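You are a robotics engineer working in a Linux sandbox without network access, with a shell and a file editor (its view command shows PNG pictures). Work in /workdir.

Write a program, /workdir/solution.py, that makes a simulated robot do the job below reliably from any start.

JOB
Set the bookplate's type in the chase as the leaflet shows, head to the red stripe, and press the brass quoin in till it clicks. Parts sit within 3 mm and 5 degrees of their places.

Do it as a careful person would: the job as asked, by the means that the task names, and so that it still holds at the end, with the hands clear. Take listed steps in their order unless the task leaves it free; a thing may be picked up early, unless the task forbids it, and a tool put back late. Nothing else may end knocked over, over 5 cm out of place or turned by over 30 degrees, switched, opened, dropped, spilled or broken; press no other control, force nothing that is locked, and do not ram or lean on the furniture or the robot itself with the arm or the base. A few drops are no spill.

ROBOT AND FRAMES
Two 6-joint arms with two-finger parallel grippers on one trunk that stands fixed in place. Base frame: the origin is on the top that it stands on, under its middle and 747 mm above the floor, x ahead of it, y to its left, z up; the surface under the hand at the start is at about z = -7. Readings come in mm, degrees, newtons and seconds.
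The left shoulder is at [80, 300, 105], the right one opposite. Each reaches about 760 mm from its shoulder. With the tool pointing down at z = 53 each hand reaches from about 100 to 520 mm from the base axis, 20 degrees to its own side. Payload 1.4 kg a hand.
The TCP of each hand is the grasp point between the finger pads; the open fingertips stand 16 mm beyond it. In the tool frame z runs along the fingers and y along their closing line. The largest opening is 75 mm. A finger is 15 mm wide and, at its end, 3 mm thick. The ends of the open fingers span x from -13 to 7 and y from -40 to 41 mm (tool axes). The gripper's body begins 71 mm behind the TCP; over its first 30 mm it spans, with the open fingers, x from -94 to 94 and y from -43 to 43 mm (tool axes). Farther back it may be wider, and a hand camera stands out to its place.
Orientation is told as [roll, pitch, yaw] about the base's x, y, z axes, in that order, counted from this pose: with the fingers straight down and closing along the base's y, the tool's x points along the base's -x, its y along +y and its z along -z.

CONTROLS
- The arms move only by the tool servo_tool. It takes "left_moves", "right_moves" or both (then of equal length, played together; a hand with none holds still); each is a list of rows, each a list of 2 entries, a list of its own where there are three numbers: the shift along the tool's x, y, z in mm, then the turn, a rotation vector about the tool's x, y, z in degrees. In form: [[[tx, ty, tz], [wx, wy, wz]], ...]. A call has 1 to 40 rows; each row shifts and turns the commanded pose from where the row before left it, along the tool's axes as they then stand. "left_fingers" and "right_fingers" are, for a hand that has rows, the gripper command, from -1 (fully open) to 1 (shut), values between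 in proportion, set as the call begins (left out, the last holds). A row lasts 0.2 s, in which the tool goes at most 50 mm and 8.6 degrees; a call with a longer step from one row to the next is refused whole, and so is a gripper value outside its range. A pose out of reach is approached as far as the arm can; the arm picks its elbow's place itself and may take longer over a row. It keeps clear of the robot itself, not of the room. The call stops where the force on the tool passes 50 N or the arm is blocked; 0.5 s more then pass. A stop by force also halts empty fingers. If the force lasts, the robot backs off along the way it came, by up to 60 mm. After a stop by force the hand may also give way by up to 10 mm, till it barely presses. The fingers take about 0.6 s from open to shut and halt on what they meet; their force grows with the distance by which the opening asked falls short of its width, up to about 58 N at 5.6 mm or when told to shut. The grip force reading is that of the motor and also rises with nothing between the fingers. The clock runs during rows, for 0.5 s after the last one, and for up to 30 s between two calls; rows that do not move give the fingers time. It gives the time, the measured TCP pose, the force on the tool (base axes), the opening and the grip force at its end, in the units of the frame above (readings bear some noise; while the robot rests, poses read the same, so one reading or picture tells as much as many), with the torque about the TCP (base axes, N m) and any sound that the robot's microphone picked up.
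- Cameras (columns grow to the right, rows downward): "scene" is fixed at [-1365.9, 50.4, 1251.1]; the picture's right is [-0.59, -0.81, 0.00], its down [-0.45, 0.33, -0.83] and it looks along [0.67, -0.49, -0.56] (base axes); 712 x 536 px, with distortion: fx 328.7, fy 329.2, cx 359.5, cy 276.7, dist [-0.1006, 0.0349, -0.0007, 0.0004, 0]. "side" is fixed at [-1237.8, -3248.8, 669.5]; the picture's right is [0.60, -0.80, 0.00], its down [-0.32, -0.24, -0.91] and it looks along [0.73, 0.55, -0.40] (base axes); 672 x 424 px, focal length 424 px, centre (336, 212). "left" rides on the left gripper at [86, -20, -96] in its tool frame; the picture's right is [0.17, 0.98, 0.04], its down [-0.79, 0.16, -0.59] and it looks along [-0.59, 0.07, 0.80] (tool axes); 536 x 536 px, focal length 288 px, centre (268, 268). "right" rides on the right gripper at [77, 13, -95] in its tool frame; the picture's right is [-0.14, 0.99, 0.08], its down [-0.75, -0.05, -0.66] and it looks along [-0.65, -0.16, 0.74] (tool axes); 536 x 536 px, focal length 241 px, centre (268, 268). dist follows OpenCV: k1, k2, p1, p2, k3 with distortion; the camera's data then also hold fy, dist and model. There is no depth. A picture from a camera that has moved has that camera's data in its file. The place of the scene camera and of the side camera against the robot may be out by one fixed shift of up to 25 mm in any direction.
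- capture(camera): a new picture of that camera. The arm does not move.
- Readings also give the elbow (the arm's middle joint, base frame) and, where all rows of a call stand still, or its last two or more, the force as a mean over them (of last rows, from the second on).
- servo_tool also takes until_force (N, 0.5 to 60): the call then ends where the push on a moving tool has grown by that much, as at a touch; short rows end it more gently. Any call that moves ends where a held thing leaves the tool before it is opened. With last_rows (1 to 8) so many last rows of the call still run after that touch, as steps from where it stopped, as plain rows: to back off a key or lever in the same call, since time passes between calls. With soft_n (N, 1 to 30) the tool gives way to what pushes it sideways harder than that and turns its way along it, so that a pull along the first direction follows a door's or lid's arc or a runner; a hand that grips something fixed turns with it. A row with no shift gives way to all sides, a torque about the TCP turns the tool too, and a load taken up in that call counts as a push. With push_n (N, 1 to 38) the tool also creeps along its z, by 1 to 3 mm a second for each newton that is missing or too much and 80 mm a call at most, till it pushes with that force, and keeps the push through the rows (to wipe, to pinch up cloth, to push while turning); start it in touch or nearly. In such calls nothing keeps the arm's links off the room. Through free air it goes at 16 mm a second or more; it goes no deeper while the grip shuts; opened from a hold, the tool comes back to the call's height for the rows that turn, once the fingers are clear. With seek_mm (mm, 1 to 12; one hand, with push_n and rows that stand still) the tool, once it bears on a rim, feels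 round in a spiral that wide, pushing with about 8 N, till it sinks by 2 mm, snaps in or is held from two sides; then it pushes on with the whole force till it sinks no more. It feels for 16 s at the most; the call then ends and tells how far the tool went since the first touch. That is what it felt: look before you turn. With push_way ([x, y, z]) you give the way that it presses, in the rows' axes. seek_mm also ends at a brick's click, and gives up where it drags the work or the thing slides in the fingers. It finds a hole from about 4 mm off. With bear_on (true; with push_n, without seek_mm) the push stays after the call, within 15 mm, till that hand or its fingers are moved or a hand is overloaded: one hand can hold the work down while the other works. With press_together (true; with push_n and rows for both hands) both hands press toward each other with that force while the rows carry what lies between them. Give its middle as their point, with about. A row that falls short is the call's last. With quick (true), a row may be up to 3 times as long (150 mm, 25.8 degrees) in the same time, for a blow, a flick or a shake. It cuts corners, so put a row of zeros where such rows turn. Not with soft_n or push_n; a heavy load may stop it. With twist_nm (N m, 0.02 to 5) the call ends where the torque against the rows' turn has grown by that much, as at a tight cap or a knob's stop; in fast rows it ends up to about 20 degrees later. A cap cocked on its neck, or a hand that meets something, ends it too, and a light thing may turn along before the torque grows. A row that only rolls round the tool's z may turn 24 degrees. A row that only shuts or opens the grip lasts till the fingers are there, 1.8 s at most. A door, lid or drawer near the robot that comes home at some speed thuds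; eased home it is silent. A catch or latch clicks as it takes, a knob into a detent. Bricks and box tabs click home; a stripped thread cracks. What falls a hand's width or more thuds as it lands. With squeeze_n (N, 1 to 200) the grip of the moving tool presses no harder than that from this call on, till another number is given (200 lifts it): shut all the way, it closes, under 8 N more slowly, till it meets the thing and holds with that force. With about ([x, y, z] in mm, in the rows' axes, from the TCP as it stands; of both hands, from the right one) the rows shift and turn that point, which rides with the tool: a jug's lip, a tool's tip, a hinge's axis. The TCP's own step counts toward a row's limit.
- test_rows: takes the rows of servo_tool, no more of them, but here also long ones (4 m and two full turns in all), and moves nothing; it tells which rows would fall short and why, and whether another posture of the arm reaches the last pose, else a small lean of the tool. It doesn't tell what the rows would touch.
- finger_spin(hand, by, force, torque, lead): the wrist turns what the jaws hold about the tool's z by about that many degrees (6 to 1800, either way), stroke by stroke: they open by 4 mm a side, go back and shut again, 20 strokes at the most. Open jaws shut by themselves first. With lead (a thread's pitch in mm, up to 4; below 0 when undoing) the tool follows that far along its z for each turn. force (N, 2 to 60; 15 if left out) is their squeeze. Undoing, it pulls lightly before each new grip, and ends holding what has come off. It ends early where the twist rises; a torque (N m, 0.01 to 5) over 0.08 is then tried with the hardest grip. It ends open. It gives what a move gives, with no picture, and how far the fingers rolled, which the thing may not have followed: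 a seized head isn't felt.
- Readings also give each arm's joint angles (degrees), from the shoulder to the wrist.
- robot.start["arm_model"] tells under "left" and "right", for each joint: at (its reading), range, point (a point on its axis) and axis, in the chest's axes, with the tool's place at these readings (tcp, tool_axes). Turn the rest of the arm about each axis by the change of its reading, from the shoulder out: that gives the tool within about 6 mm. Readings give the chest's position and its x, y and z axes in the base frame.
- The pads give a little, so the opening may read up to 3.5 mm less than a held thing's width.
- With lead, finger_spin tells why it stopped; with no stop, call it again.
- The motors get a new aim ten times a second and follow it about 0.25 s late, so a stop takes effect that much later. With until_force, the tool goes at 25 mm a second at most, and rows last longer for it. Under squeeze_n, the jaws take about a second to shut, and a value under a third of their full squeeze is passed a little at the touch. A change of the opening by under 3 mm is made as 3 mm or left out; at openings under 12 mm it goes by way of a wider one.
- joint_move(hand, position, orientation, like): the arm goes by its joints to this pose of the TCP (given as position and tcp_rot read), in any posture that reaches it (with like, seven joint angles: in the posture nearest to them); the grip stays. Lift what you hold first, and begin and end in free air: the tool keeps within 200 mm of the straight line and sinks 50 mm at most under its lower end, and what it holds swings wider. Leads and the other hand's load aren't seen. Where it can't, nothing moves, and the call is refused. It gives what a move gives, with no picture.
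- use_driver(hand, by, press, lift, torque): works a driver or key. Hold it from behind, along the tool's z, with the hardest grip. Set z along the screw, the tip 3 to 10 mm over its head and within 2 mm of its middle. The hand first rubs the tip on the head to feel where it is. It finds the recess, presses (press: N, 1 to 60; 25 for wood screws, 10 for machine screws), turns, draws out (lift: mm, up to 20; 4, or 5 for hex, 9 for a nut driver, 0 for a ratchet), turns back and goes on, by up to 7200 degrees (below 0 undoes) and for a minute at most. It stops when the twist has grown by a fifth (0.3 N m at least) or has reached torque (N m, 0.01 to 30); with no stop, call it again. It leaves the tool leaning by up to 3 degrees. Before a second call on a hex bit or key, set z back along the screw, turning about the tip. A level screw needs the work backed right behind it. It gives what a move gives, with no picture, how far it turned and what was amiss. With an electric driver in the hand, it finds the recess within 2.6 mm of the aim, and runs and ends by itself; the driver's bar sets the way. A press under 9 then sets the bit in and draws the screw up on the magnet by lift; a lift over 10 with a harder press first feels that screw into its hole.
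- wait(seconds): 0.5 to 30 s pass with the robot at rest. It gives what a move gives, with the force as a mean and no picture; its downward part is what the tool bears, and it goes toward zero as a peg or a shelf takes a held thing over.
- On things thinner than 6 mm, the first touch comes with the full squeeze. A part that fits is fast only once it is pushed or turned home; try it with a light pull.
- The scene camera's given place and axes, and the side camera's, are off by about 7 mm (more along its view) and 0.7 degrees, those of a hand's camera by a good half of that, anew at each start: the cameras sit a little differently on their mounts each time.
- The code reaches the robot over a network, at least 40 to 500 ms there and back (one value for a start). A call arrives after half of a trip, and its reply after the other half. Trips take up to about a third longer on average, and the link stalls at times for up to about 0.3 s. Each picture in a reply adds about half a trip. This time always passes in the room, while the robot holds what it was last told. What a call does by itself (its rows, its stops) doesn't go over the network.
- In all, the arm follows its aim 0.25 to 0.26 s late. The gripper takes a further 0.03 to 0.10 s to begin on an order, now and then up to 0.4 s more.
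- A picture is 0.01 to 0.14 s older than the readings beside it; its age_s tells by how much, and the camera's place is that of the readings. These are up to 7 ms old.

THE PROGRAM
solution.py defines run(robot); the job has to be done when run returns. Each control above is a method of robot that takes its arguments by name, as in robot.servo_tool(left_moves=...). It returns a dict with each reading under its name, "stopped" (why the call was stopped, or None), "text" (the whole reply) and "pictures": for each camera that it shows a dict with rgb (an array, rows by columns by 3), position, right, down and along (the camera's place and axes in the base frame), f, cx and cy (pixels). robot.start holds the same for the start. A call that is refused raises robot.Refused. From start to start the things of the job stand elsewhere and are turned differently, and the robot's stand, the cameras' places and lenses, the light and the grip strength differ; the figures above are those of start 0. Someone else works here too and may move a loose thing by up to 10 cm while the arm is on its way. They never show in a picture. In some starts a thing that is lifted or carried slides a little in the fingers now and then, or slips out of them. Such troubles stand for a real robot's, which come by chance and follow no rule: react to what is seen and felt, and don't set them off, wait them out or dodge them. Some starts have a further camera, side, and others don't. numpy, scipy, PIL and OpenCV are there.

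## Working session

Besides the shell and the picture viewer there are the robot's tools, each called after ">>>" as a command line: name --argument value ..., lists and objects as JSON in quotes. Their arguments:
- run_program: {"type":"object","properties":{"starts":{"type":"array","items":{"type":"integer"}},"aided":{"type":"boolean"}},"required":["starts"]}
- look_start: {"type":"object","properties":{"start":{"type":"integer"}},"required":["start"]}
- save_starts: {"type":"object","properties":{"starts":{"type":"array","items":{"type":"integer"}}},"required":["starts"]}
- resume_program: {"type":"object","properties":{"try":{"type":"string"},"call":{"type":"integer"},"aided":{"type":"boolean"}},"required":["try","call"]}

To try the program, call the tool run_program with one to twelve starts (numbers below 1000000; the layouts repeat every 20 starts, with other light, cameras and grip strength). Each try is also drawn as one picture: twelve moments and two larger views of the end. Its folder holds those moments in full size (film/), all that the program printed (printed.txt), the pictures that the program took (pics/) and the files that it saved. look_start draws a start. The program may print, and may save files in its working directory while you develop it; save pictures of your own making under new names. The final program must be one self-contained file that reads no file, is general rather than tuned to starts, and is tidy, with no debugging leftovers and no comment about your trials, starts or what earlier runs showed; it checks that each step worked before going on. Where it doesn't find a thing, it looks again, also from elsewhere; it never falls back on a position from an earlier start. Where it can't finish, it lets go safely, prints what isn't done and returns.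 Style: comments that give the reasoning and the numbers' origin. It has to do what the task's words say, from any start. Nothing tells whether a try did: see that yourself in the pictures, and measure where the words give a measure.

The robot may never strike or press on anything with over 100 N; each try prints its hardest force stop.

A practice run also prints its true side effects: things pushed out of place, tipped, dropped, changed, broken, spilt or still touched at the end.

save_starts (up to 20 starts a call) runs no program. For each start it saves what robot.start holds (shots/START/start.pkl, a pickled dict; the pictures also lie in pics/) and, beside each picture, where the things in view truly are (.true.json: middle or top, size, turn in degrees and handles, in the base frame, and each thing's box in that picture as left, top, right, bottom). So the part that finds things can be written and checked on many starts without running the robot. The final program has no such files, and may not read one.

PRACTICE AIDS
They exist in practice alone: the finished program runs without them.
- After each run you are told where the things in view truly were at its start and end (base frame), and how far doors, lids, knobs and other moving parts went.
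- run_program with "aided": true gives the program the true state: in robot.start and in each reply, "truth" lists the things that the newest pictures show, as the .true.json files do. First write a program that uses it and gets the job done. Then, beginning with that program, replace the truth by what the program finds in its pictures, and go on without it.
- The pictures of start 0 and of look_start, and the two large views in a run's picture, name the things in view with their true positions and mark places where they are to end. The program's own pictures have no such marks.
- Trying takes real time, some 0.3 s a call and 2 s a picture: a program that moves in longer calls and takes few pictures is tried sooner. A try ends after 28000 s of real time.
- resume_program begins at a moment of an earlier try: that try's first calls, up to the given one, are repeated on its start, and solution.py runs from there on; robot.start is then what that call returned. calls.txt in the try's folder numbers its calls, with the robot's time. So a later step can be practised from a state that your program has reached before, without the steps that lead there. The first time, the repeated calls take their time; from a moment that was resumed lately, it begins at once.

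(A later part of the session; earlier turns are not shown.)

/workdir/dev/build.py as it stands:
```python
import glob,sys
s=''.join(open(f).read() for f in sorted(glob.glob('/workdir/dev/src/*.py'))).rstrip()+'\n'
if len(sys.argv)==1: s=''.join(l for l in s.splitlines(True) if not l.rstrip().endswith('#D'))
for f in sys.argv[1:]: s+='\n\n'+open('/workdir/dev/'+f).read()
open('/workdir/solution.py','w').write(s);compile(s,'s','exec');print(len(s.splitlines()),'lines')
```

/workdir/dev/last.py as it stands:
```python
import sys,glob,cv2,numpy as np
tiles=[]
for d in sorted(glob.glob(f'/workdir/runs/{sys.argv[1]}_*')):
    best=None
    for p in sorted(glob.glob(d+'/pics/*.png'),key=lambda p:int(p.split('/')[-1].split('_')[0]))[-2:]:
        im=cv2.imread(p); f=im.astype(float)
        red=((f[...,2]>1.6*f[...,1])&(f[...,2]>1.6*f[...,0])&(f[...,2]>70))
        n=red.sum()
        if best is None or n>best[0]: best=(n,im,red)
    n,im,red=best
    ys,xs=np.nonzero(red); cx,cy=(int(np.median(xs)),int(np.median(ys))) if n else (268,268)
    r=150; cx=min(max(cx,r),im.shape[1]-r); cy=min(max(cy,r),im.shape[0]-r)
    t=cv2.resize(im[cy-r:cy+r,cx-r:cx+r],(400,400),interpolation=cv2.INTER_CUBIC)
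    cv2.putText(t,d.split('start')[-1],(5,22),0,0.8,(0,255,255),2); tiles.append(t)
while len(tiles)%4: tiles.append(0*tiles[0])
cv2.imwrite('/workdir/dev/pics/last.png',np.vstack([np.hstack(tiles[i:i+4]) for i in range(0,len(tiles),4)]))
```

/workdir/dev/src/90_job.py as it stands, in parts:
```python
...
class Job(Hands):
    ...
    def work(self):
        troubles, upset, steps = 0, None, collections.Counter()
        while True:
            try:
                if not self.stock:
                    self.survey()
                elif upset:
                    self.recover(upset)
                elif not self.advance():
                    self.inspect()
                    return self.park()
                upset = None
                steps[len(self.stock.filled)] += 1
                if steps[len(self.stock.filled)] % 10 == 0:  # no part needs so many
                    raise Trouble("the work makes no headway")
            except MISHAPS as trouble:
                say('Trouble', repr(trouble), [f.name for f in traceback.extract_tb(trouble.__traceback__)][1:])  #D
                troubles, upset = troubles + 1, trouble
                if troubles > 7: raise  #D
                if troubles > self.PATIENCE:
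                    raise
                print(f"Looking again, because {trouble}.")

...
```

>>> run_program --starts '[3000,3001,3004,3006,3007,3008,3015,3016,3017,3025,3029,3037]'

```text
start 3000: the program ran to its end; ended at 852 s after 496 calls; force stops 1, the hardest at 50 N; side effects: none; picture: runs/031_start3000/film.png
truly, at the start (base frame, mm): type chase middle [335.0, -98.0, 4.0], turned -75.0 degrees; star block middle [151.0, -6.0, 4.0], turned -70.0 degrees; letter e block middle [199.0, 121.0, 4.0], turned 127.0 degrees; letter i block middle [399.0, 266.0, 4.0], turned -26.0 degrees; letter b block middle [121.0, 164.0, 4.0], turned 69.0 degrees; letter r block middle [296.0, 286.0, 4.0], turned -86.0 degrees; letter i block middle [509.0, -332.0, 4.0], turned -60.0 degrees; letter s block middle [139.0, -81.0, 4.0], turned -153.0 degrees; wooden reglet middle [380.0, -218.0, 3.0], turned -159.0 degrees; metal furniture bar middle [521.0, -210.0, 3.0], turned -74.0 degrees; spring quoin middle [454.0, -38.0, 1.0], turned 106.0 degrees; letter f block middle [334.0, 217.0, 9.0], turned -77.0 degrees; letter p block middle [329.0, 160.0, 4.0], turned -103.0 degrees; linen cloth middle [414.0, -525.0, 14.0], its own corners [[384.0, -521.0, -6.0], [329.0, -613.0, 9.0], [532.0, -549.0, -6.0], [430.0, -457.0, -6.0]], 25% lying open; bookplate leaflet middle [582.0, 69.0, 116.0], turned -77.0 degrees; sample book leaflet middle [493.0, 230.0, -239.0], turned -51.0 degrees
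truly, at the end (base frame, mm): type chase middle [335.0, -98.0, 4.0], turned -75.0 degrees; star block middle [381.0, -128.0, 14.0], turned -75.0 degrees; letter l block middle [344.0, -145.0, 14.0], turned -75.0 degrees; letter b block middle [334.0, -111.0, 14.0], turned -75.0 degrees; letter r block middle [328.0, -87.0, 14.0], turned -75.0 degrees; letter i block middle [339.0, -129.0, 14.0], turned 105.0 degrees; wooden reglet middle [350.0, -94.0, 13.0], turned -75.0 degrees; metal furniture bar middle [309.0, -106.0, 13.0], turned 105.0 degrees; spring quoin middle [293.0, -109.0, 20.0], turned -75.0 degrees; letter p block middle [329.0, 160.0, 4.0], turned -103.0 degrees; linen cloth middle [414.0, -525.0, 14.0], its own corners [[384.0, -521.0, -6.0], [329.0, -613.0, 9.0], [532.0, -549.0, -6.0], [430.0, -457.0, -6.0]], 25% lying open
Looking again, because the right arm fell short: stopped in row 7 (right hand): the force on the tool passed its limit at 50 N (the readings are from after the stop); the commanded pose is now the measured one.

start 3001: the program ran to its end; ended at 1595 s after 763 calls; force stops 0; side effects: none; picture: runs/031_start3001/film.png
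truly, at the start (base frame, mm): type chase middle [168.0, -9.0, 2.0], turned -88.0 degrees; star block middle [444.0, -257.0, 1.0], turned -143.0 degrees; letter e block middle [304.0, 237.0, 1.0], turned -42.0 degrees; letter x block middle [234.0, 421.0, 1.0], turned -132.0 degrees; star block middle [23.0, 455.0, 1.0], turned -97.0 degrees; letter l block middle [355.0, 524.0, 1.0], turned 161.0 degrees; letter b block middle [340.0, 376.0, 1.0], turned -21.0 degrees; letter r block middle [369.0, 104.0, 1.0], turned -114.0 degrees; letter s block middle [395.0, -222.0, 1.0], turned -27.0 degrees; wooden reglet middle [309.0, 101.0, 0.0], turned 95.0 degrees; metal furniture bar middle [270.0, -197.0, 0.0], turned -83.0 degrees; spring quoin middle [381.0, -138.0, -2.0], turned 153.0 degrees; letter p block middle [382.0, 273.0, 7.0], turned -109.0 degrees; marble bookend middle [477.0, -435.0, 58.0], turned -49.0 degrees; bookplate leaflet middle [535.0, 175.0, 127.0], turned -90.0 degrees; glue bottle middle [503.0, -156.0, 78.0], turned 106.0 degrees
truly, at the end (base frame, mm): type chase middle [168.0, -9.0, 2.0], turned -88.0 degrees; star block middle [203.0, 34.0, 12.0], turned 92.0 degrees; letter x block middle [204.0, 4.0, 12.0], turned -88.0 degrees; letter l block middle [165.0, -57.0, 12.0], turned -88.0 degrees; letter i block middle [163.0, 24.0, 12.0], turned 92.0 degrees; letter b block middle [164.0, -21.0, 12.0], turned -88.0 degrees; letter r block middle [163.0, 4.0, 12.0], turned -88.0 degrees; letter i block middle [164.0, -40.0, 12.0], turned 92.0 degrees; letter s block middle [162.0, 40.0, 12.0], turned -88.0 degrees; wooden reglet middle [184.0, -8.0, 10.0], turned -88.0 degrees; metal furniture bar middle [140.0, -11.0, 10.0],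 turned 92.0 degrees; spring quoin middle [123.0, -10.0, 17.0], turned -88.0 degrees; linen cloth middle [259.0, -368.0, 11.0], its own corners [[230.0, -359.0, -9.0], [159.0, -439.0, 7.0], [370.0, -414.0, -9.0], [287.0, -305.0, -9.0]], 25% lying open; marble bookend middle [477.0, -435.0, 58.0], turned -49.0 degrees; glue bottle middle [503.0, -156.0, 78.0], turned 106.0 degrees; bookplate leaflet middle [535.0, 175.0, 127.0], turned -90.0 degrees
Looking again, because the X is not where it was.
Looking again, because the right arm fell short: None.
Looking again, because the work makes no headway.
Looking again, because the X is not where it was.
Looking again, because the right arm fell short: None.
Looking again, because the work makes no headway.
Looking again, because the reglet is not where it was.

start 3004: the program ran to its end; ended at 853 s after 481 calls; force stops 0; side effects: none; picture: runs/031_start3004/film.png
truly, at the start (base frame, mm): type chase middle [307.0, -78.0, 11.0], turned -105.0 degrees; star block middle [325.0, 304.0, 10.0], turned 167.0 degrees; letter e block middle [404.0, 221.0, 10.0], turned 179.0 degrees; letter x block middle [315.0, 93.0, 10.0], turned 28.0 degrees; star block middle [344.0, -257.0, 10.0], turned -51.0 degrees; letter l block middle [379.0, -358.0, 10.0], turned 92.0 degrees; letter i block middle [243.0, 196.0, 10.0], turned 74.0 degrees; letter b block middle [452.0, -49.0, 10.0], turned -172.0 degrees; letter r block middle [121.0, -20.0, 10.0], turned 179.0 degrees; letter i block middle [171.0, -214.0, 10.0], turned 33.0 degrees; letter s block middle [468.0, 37.0, 10.0], turned -12.0 degrees; wooden reglet middle [36.0, -80.0, 9.0], turned 169.0 degrees; metal furniture bar middle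 [257.0, -429.0, 9.0], turned 12.0 degrees; spring quoin middle [283.0, -302.0, 7.0], turned -103.0 degrees; letter f block middle [388.0, 160.0, 11.0], turned -113.0 degrees; spray bottle middle [528.0, 320.0, 133.0], turned -20.0 degrees
truly, at the end (base frame, mm): type chase middle [307.0, -78.0, 11.0], turned -105.0 degrees; star block middle [334.0, -133.0, 22.0], turned 75.0 degrees; letter e block middle [342.0, -102.0, 22.0], turned -105.0 degrees; letter x block middle [349.0, -76.0, 22.0], turned -105.0 degrees; star block middle [358.0, -44.0, 22.0], turned 75.0 degrees; letter l block middle [288.0, -130.0, 22.0], turned -105.0 degrees; letter i block middle [312.0, -42.0, 22.0], turned 75.0 degrees; letter b block middle [299.0, -91.0, 22.0], turned -105.0 degrees; letter r block middle [306.0, -63.0, 22.0], turned -105.0 degrees; letter i block middle [293.0, -111.0, 22.0], turned -105.0 degrees; letter s block middle [316.0, -24.0, 22.0], turned -105.0 degrees; wooden reglet middle [324.0, -83.0, 20.0], turned 75.0 degrees; metal furniture bar middle [276.0, -70.0, 20.0], turned 75.0 degrees; spring quoin middle [259.0, -65.0, 28.0], turned 75.0 degrees; linen cloth middle [168.0, -532.0, 19.0], its own corners [[142.0, -516.0, -1.0], [53.0, -575.0, 15.0], [264.0, -605.0, -1.0], [212.0, -478.0, -1.0]], 25% lying open; letter f block middle [388.0, 160.0, 11.0], turned -113.0 degrees
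Looking again, because no way was found to put the reglet down.

start 3006: the program ran to its end; ended at 896 s after 498 calls; force stops 0; side effects: none; picture: runs/031_start3006/film.png
truly, at the start (base frame, mm): type chase middle [295.0, -90.0, 7.0], turned 5.0 degrees; star block middle [269.0, -287.0, 6.0], turned 156.0 degrees; letter e block middle [331.0, 274.0, 6.0], turned 134.0 degrees; letter x block middle [173.0, -173.0, 6.0], turned 38.0 degrees; star block middle [369.0, 199.0, 6.0], turned -128.0 degrees; letter l block middle [8.0, 134.0, 6.0], turned -59.0 degrees; letter i block middle [228.0, 56.0, 6.0], turned 151.0 degrees; letter b block middle [228.0, 155.0, 6.0], turned -43.0 degrees; letter r block middle [274.0, 355.0, 6.0], turned -51.0 degrees; letter i block middle [352.0, -252.0, 6.0], turned 157.0 degrees; letter s block middle [484.0, 235.0, 6.0], turned 103.0 degrees; wooden reglet middle [334.0, -377.0, 5.0], turned 54.0 degrees; metal furniture bar middle [613.0, -327.0, 5.0], turned 14.0 degrees; spring quoin middle [422.0, -389.0, 3.0], turned 124.0 degrees; letter f block middle [327.0, 162.0, 13.0], turned -121.0 degrees; glue bottle middle [561.0, 405.0, 83.0], turned -133.0 degrees
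truly, at the end (base frame, mm): type chase middle [295.0, -90.0, 7.0], turned 5.0 degrees; star block middle [332.0, -51.0, 16.0], turned -175.0 degrees; letter e block middle [304.0, -54.0, 16.0], turned 5.0 degrees; letter x block middle [280.0, -56.0, 16.0], turned 5.0 degrees; star block middle [250.0, -58.0, 16.0], turned -175.0 degrees; letter l block middle [342.0, -91.0, 16.0], turned 5.0 degrees; letter i block middle [262.0, -97.0, 16.0], turned -175.0 degrees; letter b block middle [307.0, -93.0, 16.0], turned 5.0 degrees; letter r block middle [282.0, -95.0, 16.0], turned 5.0 degrees; letter i block middle [325.0, -92.0, 16.0], turned -175.0 degrees; letter s block middle [246.0, -98.0, 16.0], turned 5.0 degrees; wooden reglet middle [293.0, -75.0, 15.0], turned 5.0 degrees; metal furniture bar middle [297.0, -118.0, 15.0], turned 5.0 degrees; spring quoin middle [298.0, -134.0, 22.0], turned -175.0 degrees; marble bookend middle [182.0, -541.0, 63.0], turned 159.0 degrees; letter f block middle [327.0, 162.0, 13.0], turned -121.0 degrees

start 3007: the program ran to its end; ended at 678 s after 429 calls; force stops 0; side effects: none; picture: runs/031_start3007/film.png
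truly, at the start (base frame, mm): type chase middle [358.0, -100.0, 6.0], turned -85.0 degrees; star block middle [267.0, 37.0, 6.0], turned 147.0 degrees; letter e block middle [205.0, -41.0, 6.0], turned -62.0 degrees; letter x block middle [370.0, 161.0, 6.0], turned -10.0 degrees; star block middle [175.0, 87.0, 6.0], turned 19.0 degrees; letter l block middle [264.0, 271.0, 6.0], turned -7.0 degrees; letter i block middle [361.0, 30.0, 6.0], turned 57.0 degrees; letter b block middle [294.0, -307.0, 6.0], turned 31.0 degrees; letter r block middle [474.0, -409.0, 6.0], turned -75.0 degrees; letter i block middle [208.0, 185.0, 6.0], turned 3.0 degrees; letter s block middle [345.0, 88.0, 6.0], turned 19.0 degrees; wooden reglet middle [206.0, -207.0, 4.0], turned 171.0 degrees; metal furniture bar middle [398.0, -259.0, 4.0], turned -18.0 degrees; spring quoin middle [578.0, -349.0, 2.0], turned 82.0 degrees; letter f block middle [265.0, 180.0, 12.0], turned -137.0 degrees; letter p block middle [420.0, 104.0, 5.0], turned -32.0 degrees
truly, at the end (base frame, mm): type chase middle [358.0, -100.0, 6.0], turned -85.0 degrees; star block middle [392.0, -53.0, 16.0], turned 95.0 degrees; star block middle [401.0, -140.0, 16.0], turned -85.0 degrees; letter l block middle [359.0, -152.0, 16.0], turned -85.0 degrees; letter r block middle [353.0, -87.0, 16.0], turned -85.0 degrees; letter i block middle [351.0, -66.0, 16.0], turned -85.0 degrees; letter s block middle [349.0, -48.0, 16.0], turned -85.0 degrees; wooden reglet middle [375.0, -98.0, 15.0], turned -85.0 degrees; metal furniture bar middle [329.0, -102.0, 15.0], turned 95.0 degrees; spring quoin middle [311.0, -105.0, 22.0], turned -85.0 degrees; letter f block middle [265.0, 180.0, 12.0], turned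 -137.0 degrees; linen cloth middle [404.0, -552.0, 15.0], its own corners [[374.0, -547.0, -5.0], [316.0, -637.0, 10.0], [521.0, -580.0, -5.0], [422.0, -485.0, -5.0]], 25% lying open; letter p block middle [420.0, 104.0, 5.0], turned -32.0 degrees

start 3008: the program ran to its end; ended at 1005 s after 503 calls; force stops 0; side effects: none; picture: runs/031_start3008/film.png
truly, at the start (base frame, mm): type chase middle [355.0, -144.0, 7.0], turned 1.0 degrees; star block middle [251.0, -3.0, 6.0], turned 172.0 degrees; letter e block middle [122.0, 233.0, 6.0], turned -164.0 degrees; letter x block middle [147.0, 168.0, 6.0], turned -144.0 degrees; star block middle [362.0, -386.0, 6.0], turned -71.0 degrees; letter l block middle [124.0, -193.0, 6.0], turned 124.0 degrees; letter i block middle [353.0, 255.0, 6.0], turned 92.0 degrees; letter b block middle [418.0, 181.0, 6.0], turned 120.0 degrees; letter r block middle [218.0, 125.0, 6.0], turned 112.0 degrees; letter i block middle [402.0, 33.0, 6.0], turned 21.0 degrees; letter s block middle [94.0, -5.0, 6.0], turned -3.0 degrees; wooden reglet middle [229.0, -394.0, 5.0], turned 3.0 degrees; metal furniture bar middle [178.0, -45.0, 5.0], turned -57.0 degrees; spring quoin middle [425.0, -311.0, 3.0], turned -71.0 degrees; letter f block middle [325.0, 158.0, 7.0], turned -109.0 degrees; letter p block middle [445.0, 130.0, 7.0], turned -148.0 degrees
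truly, at the end (base frame, mm): type chase middle [355.0, -144.0, 7.0], turned 1.0 degrees; star block middle [312.0, -109.0, 17.0], turned -179.0 degrees; letter e block middle [367.0, -108.0, 17.0], turned 1.0 degrees; letter x block middle [343.0, -108.0, 17.0], turned 1.0 degrees; star block middle [396.0, -107.0, 17.0], turned 1.0 degrees; letter l block middle [404.0, -147.0, 17.0], turned 1.0 degrees; letter i block middle [387.0, -148.0, 17.0], turned -179.0 degrees; letter b block middle [368.0, -148.0, 17.0], turned 1.0 degrees; letter r block middle [342.0, -149.0, 17.0], turned 1.0 degrees; letter i block middle [322.0, -149.0, 17.0], turned 1.0 degrees; letter s block middle [306.0, -150.0, 17.0], turned 1.0 degrees; wooden reglet middle [355.0, -128.0, 15.0], turned 1.0 degrees; metal furniture bar middle [356.0, -173.0, 15.0], turned -179.0 degrees; spring quoin middle [357.0, -189.0, 22.0], turned -179.0 degrees; linen cloth middle [316.0, -533.0, 16.0], its own corners [[287.0, -524.0, -4.0], [217.0, -606.0, 12.0], [428.0, -577.0, -4.0], [343.0, -469.0, -4.0]], 25% lying open; letter f block middle [325.0, 158.0, 7.0], turned -109.0 degrees
Looking again, because the right arm fell short: None.

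start 3015: the program ran to its end; ended at 754 s after 446 calls; force stops 0; side effects: none; picture: runs/031_start3015/film.png
truly, at the start (base frame, mm): type chase middle [306.0, -68.0, 12.0], turned -75.0 degrees; star block middle [205.0, 57.0, 12.0], turned -158.0 degrees; letter e block middle [256.0, 111.0, 12.0], turned -92.0 degrees; letter x block middle [15.0, 168.0, 12.0], turned -76.0 degrees; star block middle [393.0, -298.0, 12.0], turned 0.0 degrees; letter i block middle [116.0, 52.0, 12.0], turned 69.0 degrees; letter b block middle [151.0, -63.0, 12.0], turned 116.0 degrees; letter r block middle [171.0, 141.0, 12.0], turned 7.0 degrees; letter i block middle [490.0, -427.0, 12.0], turned -46.0 degrees; letter s block middle [215.0, 249.0, 12.0], turned 159.0 degrees; wooden reglet middle [155.0, -195.0, 11.0], turned 106.0 degrees; metal furniture bar middle [380.0, -247.0, 11.0], turned -164.0 degrees; spring quoin middle [545.0, -288.0, 8.0], turned -45.0 degrees; letter p block middle [330.0, 138.0, 11.0], turned -123.0 degrees; letter f block middle [260.0, 203.0, 10.0], turned -86.0 degrees; bookplate leaflet middle [530.0, 62.0, 143.0], turned -79.0 degrees
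truly, at the end (base frame, mm): type chase middle [306.0, -68.0, 12.0], turned -75.0 degrees; star block middle [358.0, -103.0, 24.0], turned -75.0 degrees; letter e block middle [349.0, -71.0, 24.0], turned -75.0 degrees; letter x block middle [343.0, -45.0, 24.0], turned -75.0 degrees; star block middle [334.0, -12.0, 24.0], turned 105.0 degrees; letter l block middle [315.0, -122.0, 24.0], turned -75.0 degrees; letter i block middle [292.0, -33.0, 24.0], turned 105.0 degrees; letter b block middle [305.0, -82.0, 24.0], turned -75.0 degrees; letter r block middle [298.0, -55.0, 24.0], turned -75.0 degrees; letter i block middle [310.0, -103.0, 24.0], turned 105.0 degrees; letter s block middle [287.0, -14.0, 24.0], turned -75.0 degrees; wooden reglet middle [324.0, -63.0, 22.0], turned 105.0 degrees; metal furniture bar middle [275.0, -76.0, 22.0], turned -75.0 degrees; spring quoin middle [257.0, -81.0, 30.0], turned 105.0 degrees; glue bottle middle [170.0, -417.0, 87.0], turned 17.0 degrees; letter f block middle [260.0, 203.0, 10.0], turned -86.0 degrees

start 3016: the program ran to its end; ended at 963 s after 489 calls; force stops 0; side effects: none; picture: runs/031_start3016/film.png
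truly, at the start (base frame, mm): type chase middle [288.0, 115.0, 7.0], turned -114.0 degrees; star block middle [281.0, -155.0, 6.0], turned 63.0 degrees; letter e block middle [88.0, 162.0, 6.0], turned 91.0 degrees; letter x block middle [11.0, 436.0, 6.0], turned -35.0 degrees; star block middle [241.0, 577.0, 6.0], turned 69.0 degrees; letter l block middle [273.0, 408.0, 6.0], turned -151.0 degrees; letter i block middle [164.0, -87.0, 6.0], turned 166.0 degrees; letter b block middle [175.0, 377.0, 6.0], turned -73.0 degrees; letter r block middle [215.0, 275.0, 6.0], turned 94.0 degrees; letter i block middle [141.0, 3.0, 6.0], turned 113.0 degrees; letter s block middle [60.0, -147.0, 6.0], turned 160.0 degrees; wooden reglet middle [483.0, -140.0, 5.0], turned -79.0 degrees; metal furniture bar middle [324.0, -59.0, 5.0], turned -166.0 degrees; spring quoin middle [389.0, -158.0, 3.0], turned -155.0 degrees; letter p block middle [339.0, 278.0, 7.0], turned -98.0 degrees; bookplate leaflet middle [519.0, 167.0, 118.0], turned -88.0 degrees
truly, at the end (base frame, mm): type chase middle [289.0, 115.0, 7.0], turned -114.0 degrees; star block middle [339.0, 139.0, 17.0], turned 66.0 degrees; letter e block middle [317.0, 89.0, 17.0], turned -114.0 degrees; letter x block middle [327.0, 111.0, 17.0], turned -114.0 degrees; star block middle [305.0, 63.0, 17.0], turned -114.0 degrees; letter l block middle [265.0, 73.0, 17.0], turned -114.0 degrees; letter i block middle [272.0, 88.0, 17.0], turned 66.0 degrees; letter b block middle [280.0, 106.0, 17.0], turned -114.0 degrees; letter r block middle [290.0, 129.0, 17.0], turned -114.0 degrees; letter i block middle [298.0, 147.0, 17.0], turned 66.0 degrees; letter s block middle [305.0, 162.0, 17.0], turned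 -114.0 degrees; wooden reglet middle [304.0, 109.0, 15.0], turned -114.0 degrees; metal furniture bar middle [263.0, 127.0, 15.0], turned -114.0 degrees; spring quoin middle [248.0, 133.0, 22.0], turned -114.0 degrees; linen cloth middle [262.0, -353.0, 16.0], its own corners [[233.0, -345.0, -4.0], [165.0, -427.0, 12.0], [375.0, -394.0, -4.0], [288.0, -288.0, -4.0]], 25% lying open; letter f block middle [218.0, 423.0, 7.0], turned -91.0 degrees

start 3017: the program ran to its end; ended at 774 s after 477 calls; force stops 0; side effects: none; picture: runs/031_start3017/film.png
truly, at the start (base frame, mm): type chase middle [381.0, 0.0, 12.0], turned -105.0 degrees; star block middle [430.0, 318.0, 12.0], turned 92.0 degrees; letter e block middle [162.0, -22.0, 12.0], turned -8.0 degrees; letter x block middle [433.0, 238.0, 12.0], turned -36.0 degrees; star block middle [222.0, -227.0, 12.0], turned 64.0 degrees; letter l block middle [161.0, 317.0, 12.0], turned 21.0 degrees; letter i block middle [301.0, 357.0, 12.0], turned 92.0 degrees; letter b block middle [567.0, 375.0, 12.0], turned 169.0 degrees; letter r block middle [519.0, -311.0, 12.0], turned -136.0 degrees; letter i block middle [483.0, -372.0, 12.0], turned -10.0 degrees; letter s block middle [464.0, 188.0, 12.0], turned -16.0 degrees; wooden reglet middle [383.0, -166.0, 10.0], turned 9.0 degrees; metal furniture bar middle [273.0, -324.0, 10.0], turned 152.0 degrees; spring quoin middle [394.0, -272.0, 8.0], turned 88.0 degrees; letter f block middle [325.0, 291.0, 16.0], turned -65.0 degrees; letter p block middle [379.0, 180.0, 11.0], turned -150.0 degrees
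truly, at the end (base frame, mm): type chase middle [381.0, 0.0, 12.0], turned -105.0 degrees; star block middle [434.0, 36.0, 24.0], turned -105.0 degrees; letter e block middle [417.0, -24.0, 24.0], turned -105.0 degrees; letter x block middle [425.0, 3.0, 24.0], turned -105.0 degrees; star block middle [409.0, -55.0, 24.0], turned 75.0 degrees; letter l block middle [363.0, -51.0, 24.0], turned -105.0 degrees; letter i block middle [387.0, 38.0, 24.0], turned 75.0 degrees; letter b block middle [373.0, -12.0, 24.0], turned -105.0 degrees; letter r block middle [381.0, 16.0, 24.0], turned -105.0 degrees; letter i block middle [368.0, -32.0, 24.0], turned -105.0 degrees; letter s block middle [392.0, 56.0, 24.0], turned -105.0 degrees; wooden reglet middle [399.0, -4.0, 22.0], turned 75.0 degrees; metal furniture bar middle [351.0, 9.0, 22.0], turned -105.0 degrees; spring quoin middle [333.0, 14.0, 30.0], turned -106.0 degrees; letter f block middle [325.0, 291.0, 16.0], turned -65.0 degrees; linen cloth middle [322.0, -481.0, 21.0], its own corners [[293.0, -471.0, 0.0], [222.0, -551.0, 16.0], [433.0, -527.0, 0.0], [351.0, -417.0, 0.0]], 25% lying open

start 3025: the program ran to its end; ended at 1031 s after 529 calls; force stops 0; side effects: none; picture: runs/031_start3025/film.png
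truly, at the start (base frame, mm): type chase middle [358.0, 73.0, 3.0], turned 174.0 degrees; star block middle [218.0, 340.0, 3.0], turned 122.0 degrees; letter e block middle [170.0, 191.0, 3.0], turned -116.0 degrees; letter x block middle [174.0, -216.0, 3.0], turned 154.0 degrees; letter i block middle [441.0, 456.0, 3.0], turned 23.0 degrees; letter b block middle [196.0, 107.0, 3.0], turned 22.0 degrees; letter r block middle [135.0, 399.0, 3.0], turned 150.0 degrees; letter i block middle [318.0, -253.0, 3.0], turned 62.0 degrees; letter s block middle [367.0, 366.0, 3.0], turned 170.0 degrees; wooden reglet middle [400.0, -164.0, 2.0], turned -94.0 degrees; metal furniture bar middle [194.0, -99.0, 2.0], turned 131.0 degrees; spring quoin middle [620.0, -131.0, -1.0], turned 136.0 degrees; letter p block middle [404.0, 238.0, 8.0], turned -137.0 degrees; linen cloth middle [326.0, -387.0, 12.0], its own corners [[297.0, -378.0, -9.0], [228.0, -460.0, 7.0], [439.0, -430.0, -9.0], [353.0, -322.0, -9.0]], 25% lying open; letter f block middle [288.0, 382.0, 3.0], turned -67.0 degrees; marble bookend middle [568.0, -295.0, 58.0], turned 140.0 degrees
truly, at the end (base frame, mm): type chase middle [358.0, 73.0, 3.0], turned 174.0 degrees; star block middle [402.0, 26.0, 15.0], turned 174.0 degrees; letter e block middle [340.0, 33.0, 15.0], turned 174.0 degrees; letter x block middle [367.0, 30.0, 15.0], turned 174.0 degrees; star block middle [306.0, 36.0, 15.0], turned -6.0 degrees; letter l block middle [304.0, 83.0, 15.0], turned 174.0 degrees; letter i block middle [396.0, 73.0, 15.0], turned -6.0 degrees; letter b block middle [344.0, 79.0, 15.0], turned 174.0 degrees; letter r block middle [374.0, 76.0, 15.0], turned 174.0 degrees; letter i block middle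 [323.0, 81.0, 15.0], turned 174.0 degrees; letter s block middle [415.0, 71.0, 15.0], turned 174.0 degrees; wooden reglet middle [357.0, 54.0, 13.0], turned 174.0 degrees; metal furniture bar middle [362.0, 105.0, 13.0], turned 174.0 degrees; spring quoin middle [363.0, 124.0, 21.0], turned -6.0 degrees; letter f block middle [288.0, 382.0, 3.0], turned -67.0 degrees; linen cloth middle [326.0, -387.0, 12.0], its own corners [[297.0, -378.0, -9.0], [228.0, -460.0, 7.0], [439.0, -430.0, -9.0], [353.0, -322.0, -9.0]], 25% lying open
Looking again, because the star is not where it was.
Looking again, because the I is not where it was.
Looking again, because the I is not where it was.

start 3029: the program ran to its end; ended at 723 s after 416 calls; force stops 0; side effects: none; picture: runs/031_start3029/film.png
truly, at the start (base frame, mm): type chase middle [397.0, 37.0, 8.0], turned -96.0 degrees; star block middle [417.0, 192.0, 8.0], turned 59.0 degrees; letter e block middle [321.0, 249.0, 8.0], turned -39.0 degrees; letter x block middle [484.0, 320.0, 8.0], turned 26.0 degrees; star block middle [532.0, -240.0, 8.0], turned -34.0 degrees; letter l block middle [271.0, 350.0, 8.0], turned 30.0 degrees; letter i block middle [332.0, 416.0, 8.0], turned 168.0 degrees; letter b block middle [405.0, 444.0, 8.0], turned -126.0 degrees; letter r block middle [510.0, 155.0, 8.0], turned -50.0 degrees; letter i block middle [230.0, 137.0, 8.0], turned -164.0 degrees; letter s block middle [219.0, -11.0, 8.0], turned 99.0 degrees; wooden reglet middle [152.0, -144.0, 6.0], turned 40.0 degrees; metal furniture bar middle [382.0, -139.0, 6.0], turned 37.0 degrees; spring quoin middle [295.0, -234.0, 4.0], turned -107.0 degrees; letter f block middle [416.0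, 322.0, 8.0], turned -100.0 degrees; letter p block middle [437.0, 259.0, 8.0], turned -117.0 degrees
truly, at the end (base frame, mm): type chase middle [397.0, 37.0, 8.0], turned -96.0 degrees; star block middle [439.0, 77.0, 18.0], turned -96.0 degrees; letter e block middle [433.0, 20.0, 18.0], turned -96.0 degrees; letter x block middle [436.0, 45.0, 18.0], turned -96.0 degrees; star block middle [430.0, -10.0, 18.0], turned 84.0 degrees; letter l block middle [387.0, -13.0, 18.0], turned -96.0 degrees; letter i block middle [389.0, 5.0, 18.0], turned 84.0 degrees; letter b block middle [391.0, 24.0, 18.0], turned -96.0 degrees; letter r block middle [394.0, 51.0, 18.0], turned -96.0 degrees; letter i block middle [396.0, 72.0, 18.0], turned 84.0 degrees; letter s block middle [398.0, 89.0, 18.0], turned -96.0 degrees; wooden reglet middle [413.0, 35.0, 17.0], turned 84.0 degrees; metal furniture bar middle [367.0, 40.0, 17.0], turned 84.0 degrees; spring quoin middle [350.0, 42.0, 24.0], turned -96.0 degrees; linen cloth middle [269.0, -377.0, 17.0], its own corners [[242.0, -364.0, -3.0], [158.0, -431.0, 13.0], [371.0, -441.0, -3.0], [307.0, -319.0, -3.0]], 25% lying open; glue bottle middle [156.0, 512.0, 84.0], turned 146.0 degrees

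start 3037: the program ran to its end; ended at 831 s after 498 calls; force stops 0; side effects: none; picture: runs/031_start3037/film.png
truly, at the start (base frame, mm): type chase middle [381.0, 0.0, 12.0], turned -105.0 degrees; star block middle [430.0, 318.0, 12.0], turned 92.0 degrees; letter e block middle [162.0, -22.0, 12.0], turned -8.0 degrees; letter x block middle [433.0, 238.0, 12.0], turned -36.0 degrees; star block middle [222.0, -227.0, 12.0], turned 64.0 degrees; letter i block middle [301.0, 357.0, 12.0], turned 92.0 degrees; letter b block middle [567.0, 375.0, 12.0], turned 169.0 degrees; letter r block middle [519.0, -311.0, 12.0], turned -136.0 degrees; letter i block middle [483.0, -372.0, 12.0], turned -10.0 degrees; letter s block middle [464.0, 188.0, 12.0], turned -16.0 degrees; wooden reglet middle [383.0, -166.0, 10.0], turned 9.0 degrees; metal furniture bar middle [273.0, -324.0, 10.0], turned 152.0 degrees; spring quoin middle [394.0, -272.0, 8.0], turned 88.0 degrees; letter f block middle [325.0, 291.0, 16.0], turned -65.0 degrees; letter p block middle [379.0, 180.0, 11.0], turned -150.0 degrees; marble bookend middle [398.0, 509.0, 67.0], turned 157.0 degrees
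truly, at the end (base frame, mm): type chase middle [381.0, 0.0, 12.0], turned -105.0 degrees; star block middle [409.0, -55.0, 24.0], turned -105.0 degrees; letter e block middle [417.0, -24.0, 24.0], turned -105.0 degrees; letter x block middle [425.0, 3.0, 24.0], turned -105.0 degrees; star block middle [434.0, 36.0, 24.0], turned 75.0 degrees; letter l block middle [363.0, -51.0, 24.0], turned -105.0 degrees; letter i block middle [387.0, 38.0, 24.0], turned -105.0 degrees; letter b block middle [373.0, -12.0, 24.0], turned -105.0 degrees; letter r block middle [381.0, 16.0, 24.0], turned -105.0 degrees; letter i block middle [368.0, -32.0, 24.0], turned -105.0 degrees; letter s block middle [392.0, 56.0, 24.0], turned -105.0 degrees; wooden reglet middle [399.0, -4.0, 22.0], turned 75.0 degrees; metal furniture bar middle [351.0, 9.0, 22.0], turned -105.0 degrees; spring quoin middle [333.0, 14.0, 30.0], turned 74.0 degrees; linen cloth middle [322.0, -481.0, 21.0], its own corners [[293.0, -471.0, 0.0], [222.0, -551.0, 16.0], [433.0, -527.0, 0.0], [351.0, -417.0, 0.0]], 25% lying open; marble bookend middle [398.0, 509.0, 67.0], turned 157.0 degrees
Looking again, because the S is not where it was.
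```

```bash
cd /workdir; for d in runs/031_*; do echo "== $d"; cat $d/printed.txt | cut -c1-170; done; python3 dev/last.py 031
```

```text
== runs/031_start3000
Looking again, because the right arm fell short: stopped in row 7 (right hand): the force on the tool passed its limit at 50 N (the readings are from after the stop); the
== runs/031_start3001
Looking again, because the X is not where it was.
Looking again, because the right arm fell short: None.
Looking again, because the work makes no headway.
Looking again, because the X is not where it was.
Looking again, because the right arm fell short: None.
Looking again, because the work makes no headway.
Looking again, because the reglet is not where it was.
== runs/031_start3004
Looking again, because no way was found to put the reglet down.
== runs/031_start3006
== runs/031_start3007
== runs/031_start3008
Looking again, because the right arm fell short: None.
== runs/031_start3015
== runs/031_start3016
== runs/031_start3017
== runs/031_start3025
Looking again, because the star is not where it was.
Looking again, because the I is not where it was.
Looking again, because the I is not where it was.
== runs/031_start3029
== runs/031_start3037
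Looking again, because the S is not where it was.
```

View /workdir/dev/pics/last.png

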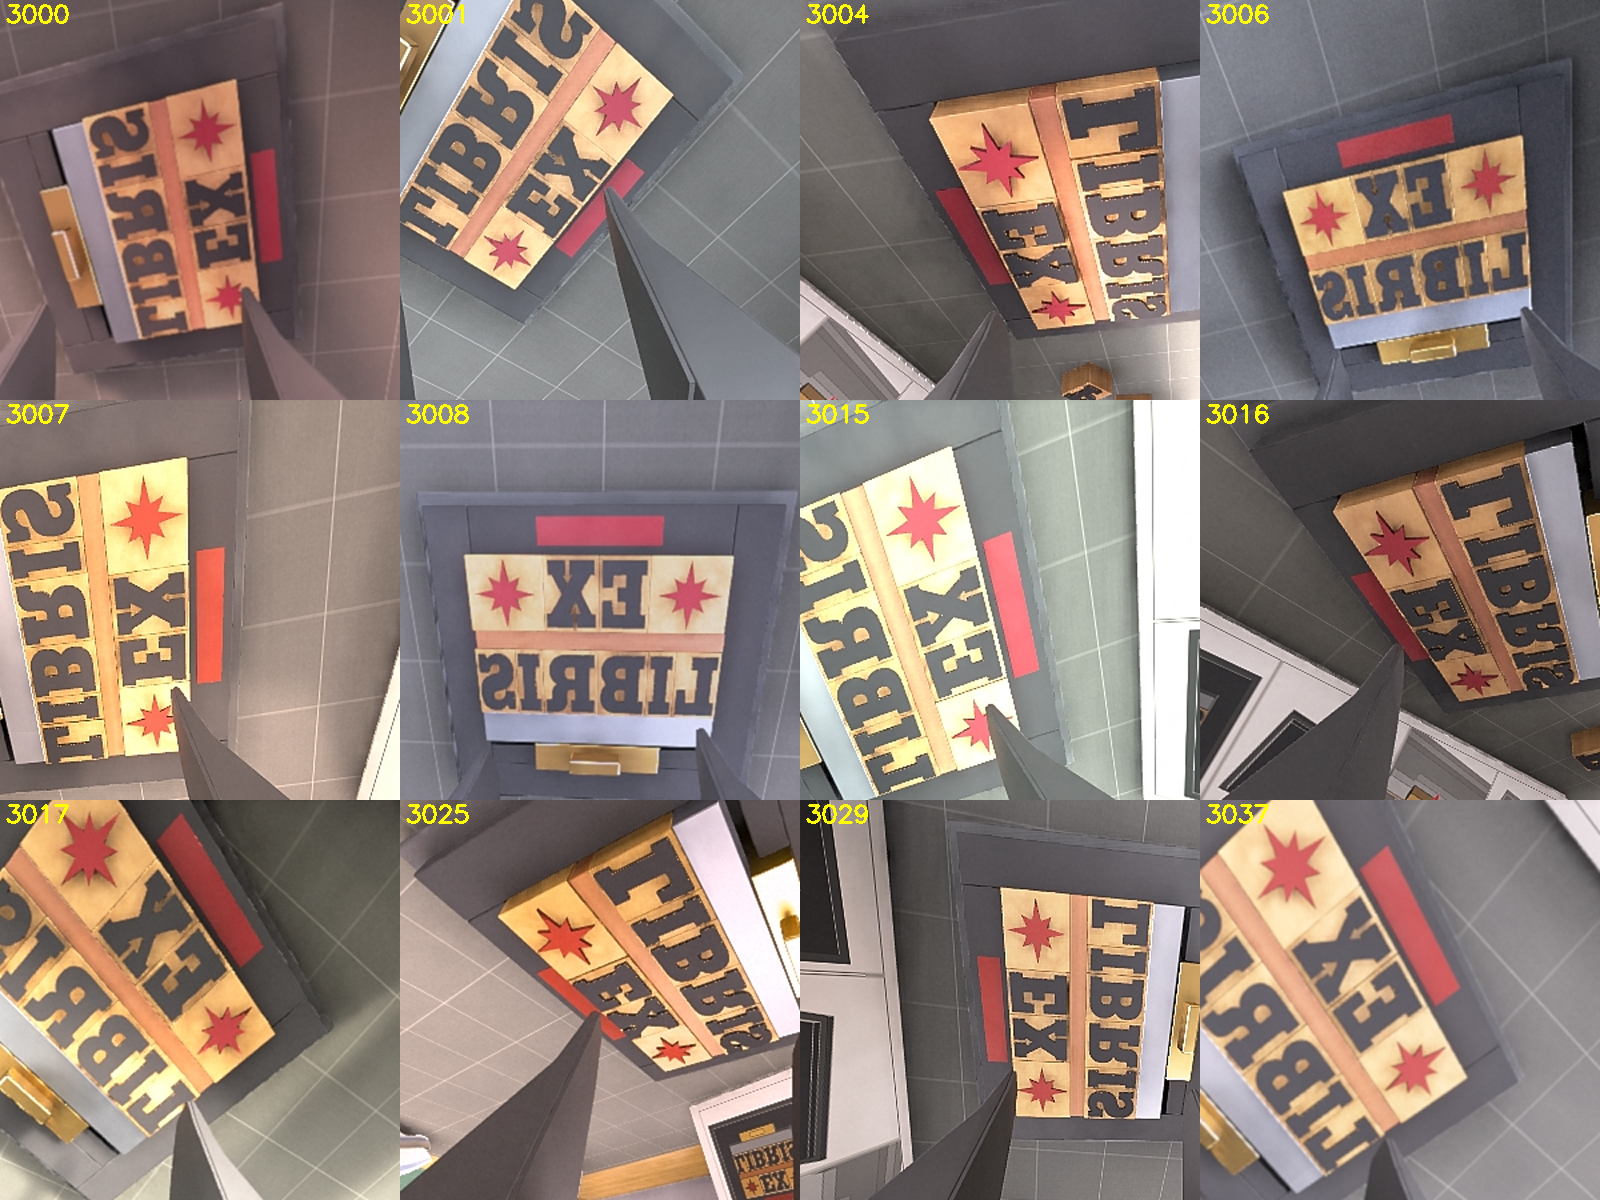

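```bash
cd /workdir && cat dev/dbg.py; cat dev/w.py
```

```text
import pickle,time,traceback
np.set_printoptions(precision=2,suppress=True,linewidth=200)
_OUT=open('out.txt','w');_T=[0.];_N=[0];_PICS=[]
def say(*a): print('%3d %5.0f'%(_N[0],_T[0]),*[np.round(x,2) if isinstance(x,(float,np.floating)) else x for x in a],file=_OUT,flush=True)
class Spy:
    def __init__(s,r): s.r=r;s.start=r.start;s.Refused=r.Refused;s.last=r.start
    def __getattr__(s,n):
        def f(**k):
            _N[0]+=1;o=getattr(s.r,n)(**k);_T[0]=o.get('time',_T[0])
            if n!='capture': s.last=o
            if o.get('truth'): s.truth=o['truth']
            return o
        return f
def overlay(view,items,name):
    z=2;im=cv2.resize(view.rgb[...,::-1],None,fx=z,fy=z,interpolation=cv2.INTER_CUBIC)
    for k,(sh,pose) in enumerate(items):
        P=visible_pieces(view,sh,pose,[it for j,it in enumerate(items) if j!=k])
        for a,b in zip(view.project(carry(pose,P[:,0]-.4*P[:,1])),view.project(carry(pose,P[:,0]+.4*P[:,1]))):
            cv2.line(im,tuple(np.int32(((a+.5)*z-.5)*16)),tuple(np.int32(((b+.5)*z-.5)*16)),(0,255,0),1,cv2.LINE_AA,4)
    cv2.imwrite('v%03d%s.jpg'%(_N[0],name),im[::-1,::-1],[1,88])
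_LAST=[None];_KF=open('looks.pkl','wb')
def keep(job,view,arm):
    K=job.stock;items=[('chase',K.chase.pose)]+[(t.kind.name,t.pose) for t in K.lying]
    pickle.dump(dict(n=_N[0],side=arm.side,pose=view.pose,mount=arm.mount,opening=view.opening,on_grid=view.on_grid,tint=view.tint,f=view.focal,c=view.centre,scale=K.chase.scale,items=items,lumps=list(K.lumps),values=arm.model.values,grid=arm.grid,joints=view.joints,
        held=(K.held.kind.name,K.held.pose) if K.held else None,png=cv2.imencode('.png',view.rgb)[1]),_KF);_KF.flush()
# w.py start[:run] name cols radius zoom calls...  : crops round a named thing
from lib import *
import os
if os.path.exists('/workdir/pics/m.png'): os.remove('/workdir/pics/m.png')
cols,r,z=map(int,sys.argv[1:4]);IM=[];N=[]
for a in sys.argv[4:]:
    if '/' in a: s,name=a.split('/');L=looks(*s.split(':'));continue
    n,_,m=a.rstrip('o').partition('@');e=min(L,key=lambda e:abs(e['n']-int(n)));v=as_view(e);f=min(L,key=lambda e:abs(e['n']-int(m or n)))
    P=[p for k,p in f['items']+([f['held']] if f['held'] else []) if k==name];tool=v.pose@inv(e['mount'])
    c=v.project(min((carry(p,[0,0,10]) for p in P),key=lambda p:norm(p-tool[:3,3])) if P else carry(tool,[0,0,40]))
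    IM.append(draw(v,items_of(f) if 'o' in a else [],z,(c,r)));N.append(e['n'])
sheet(IM,cols,labels=N)
```

```bash
cd /workdir && sed -i 's/if troubles > 7: raise  #D/if troubles > 10: raise  #D/' dev/src/90_job.py && python3 dev/build.py dbg.py
```

```text
2467 lines
```

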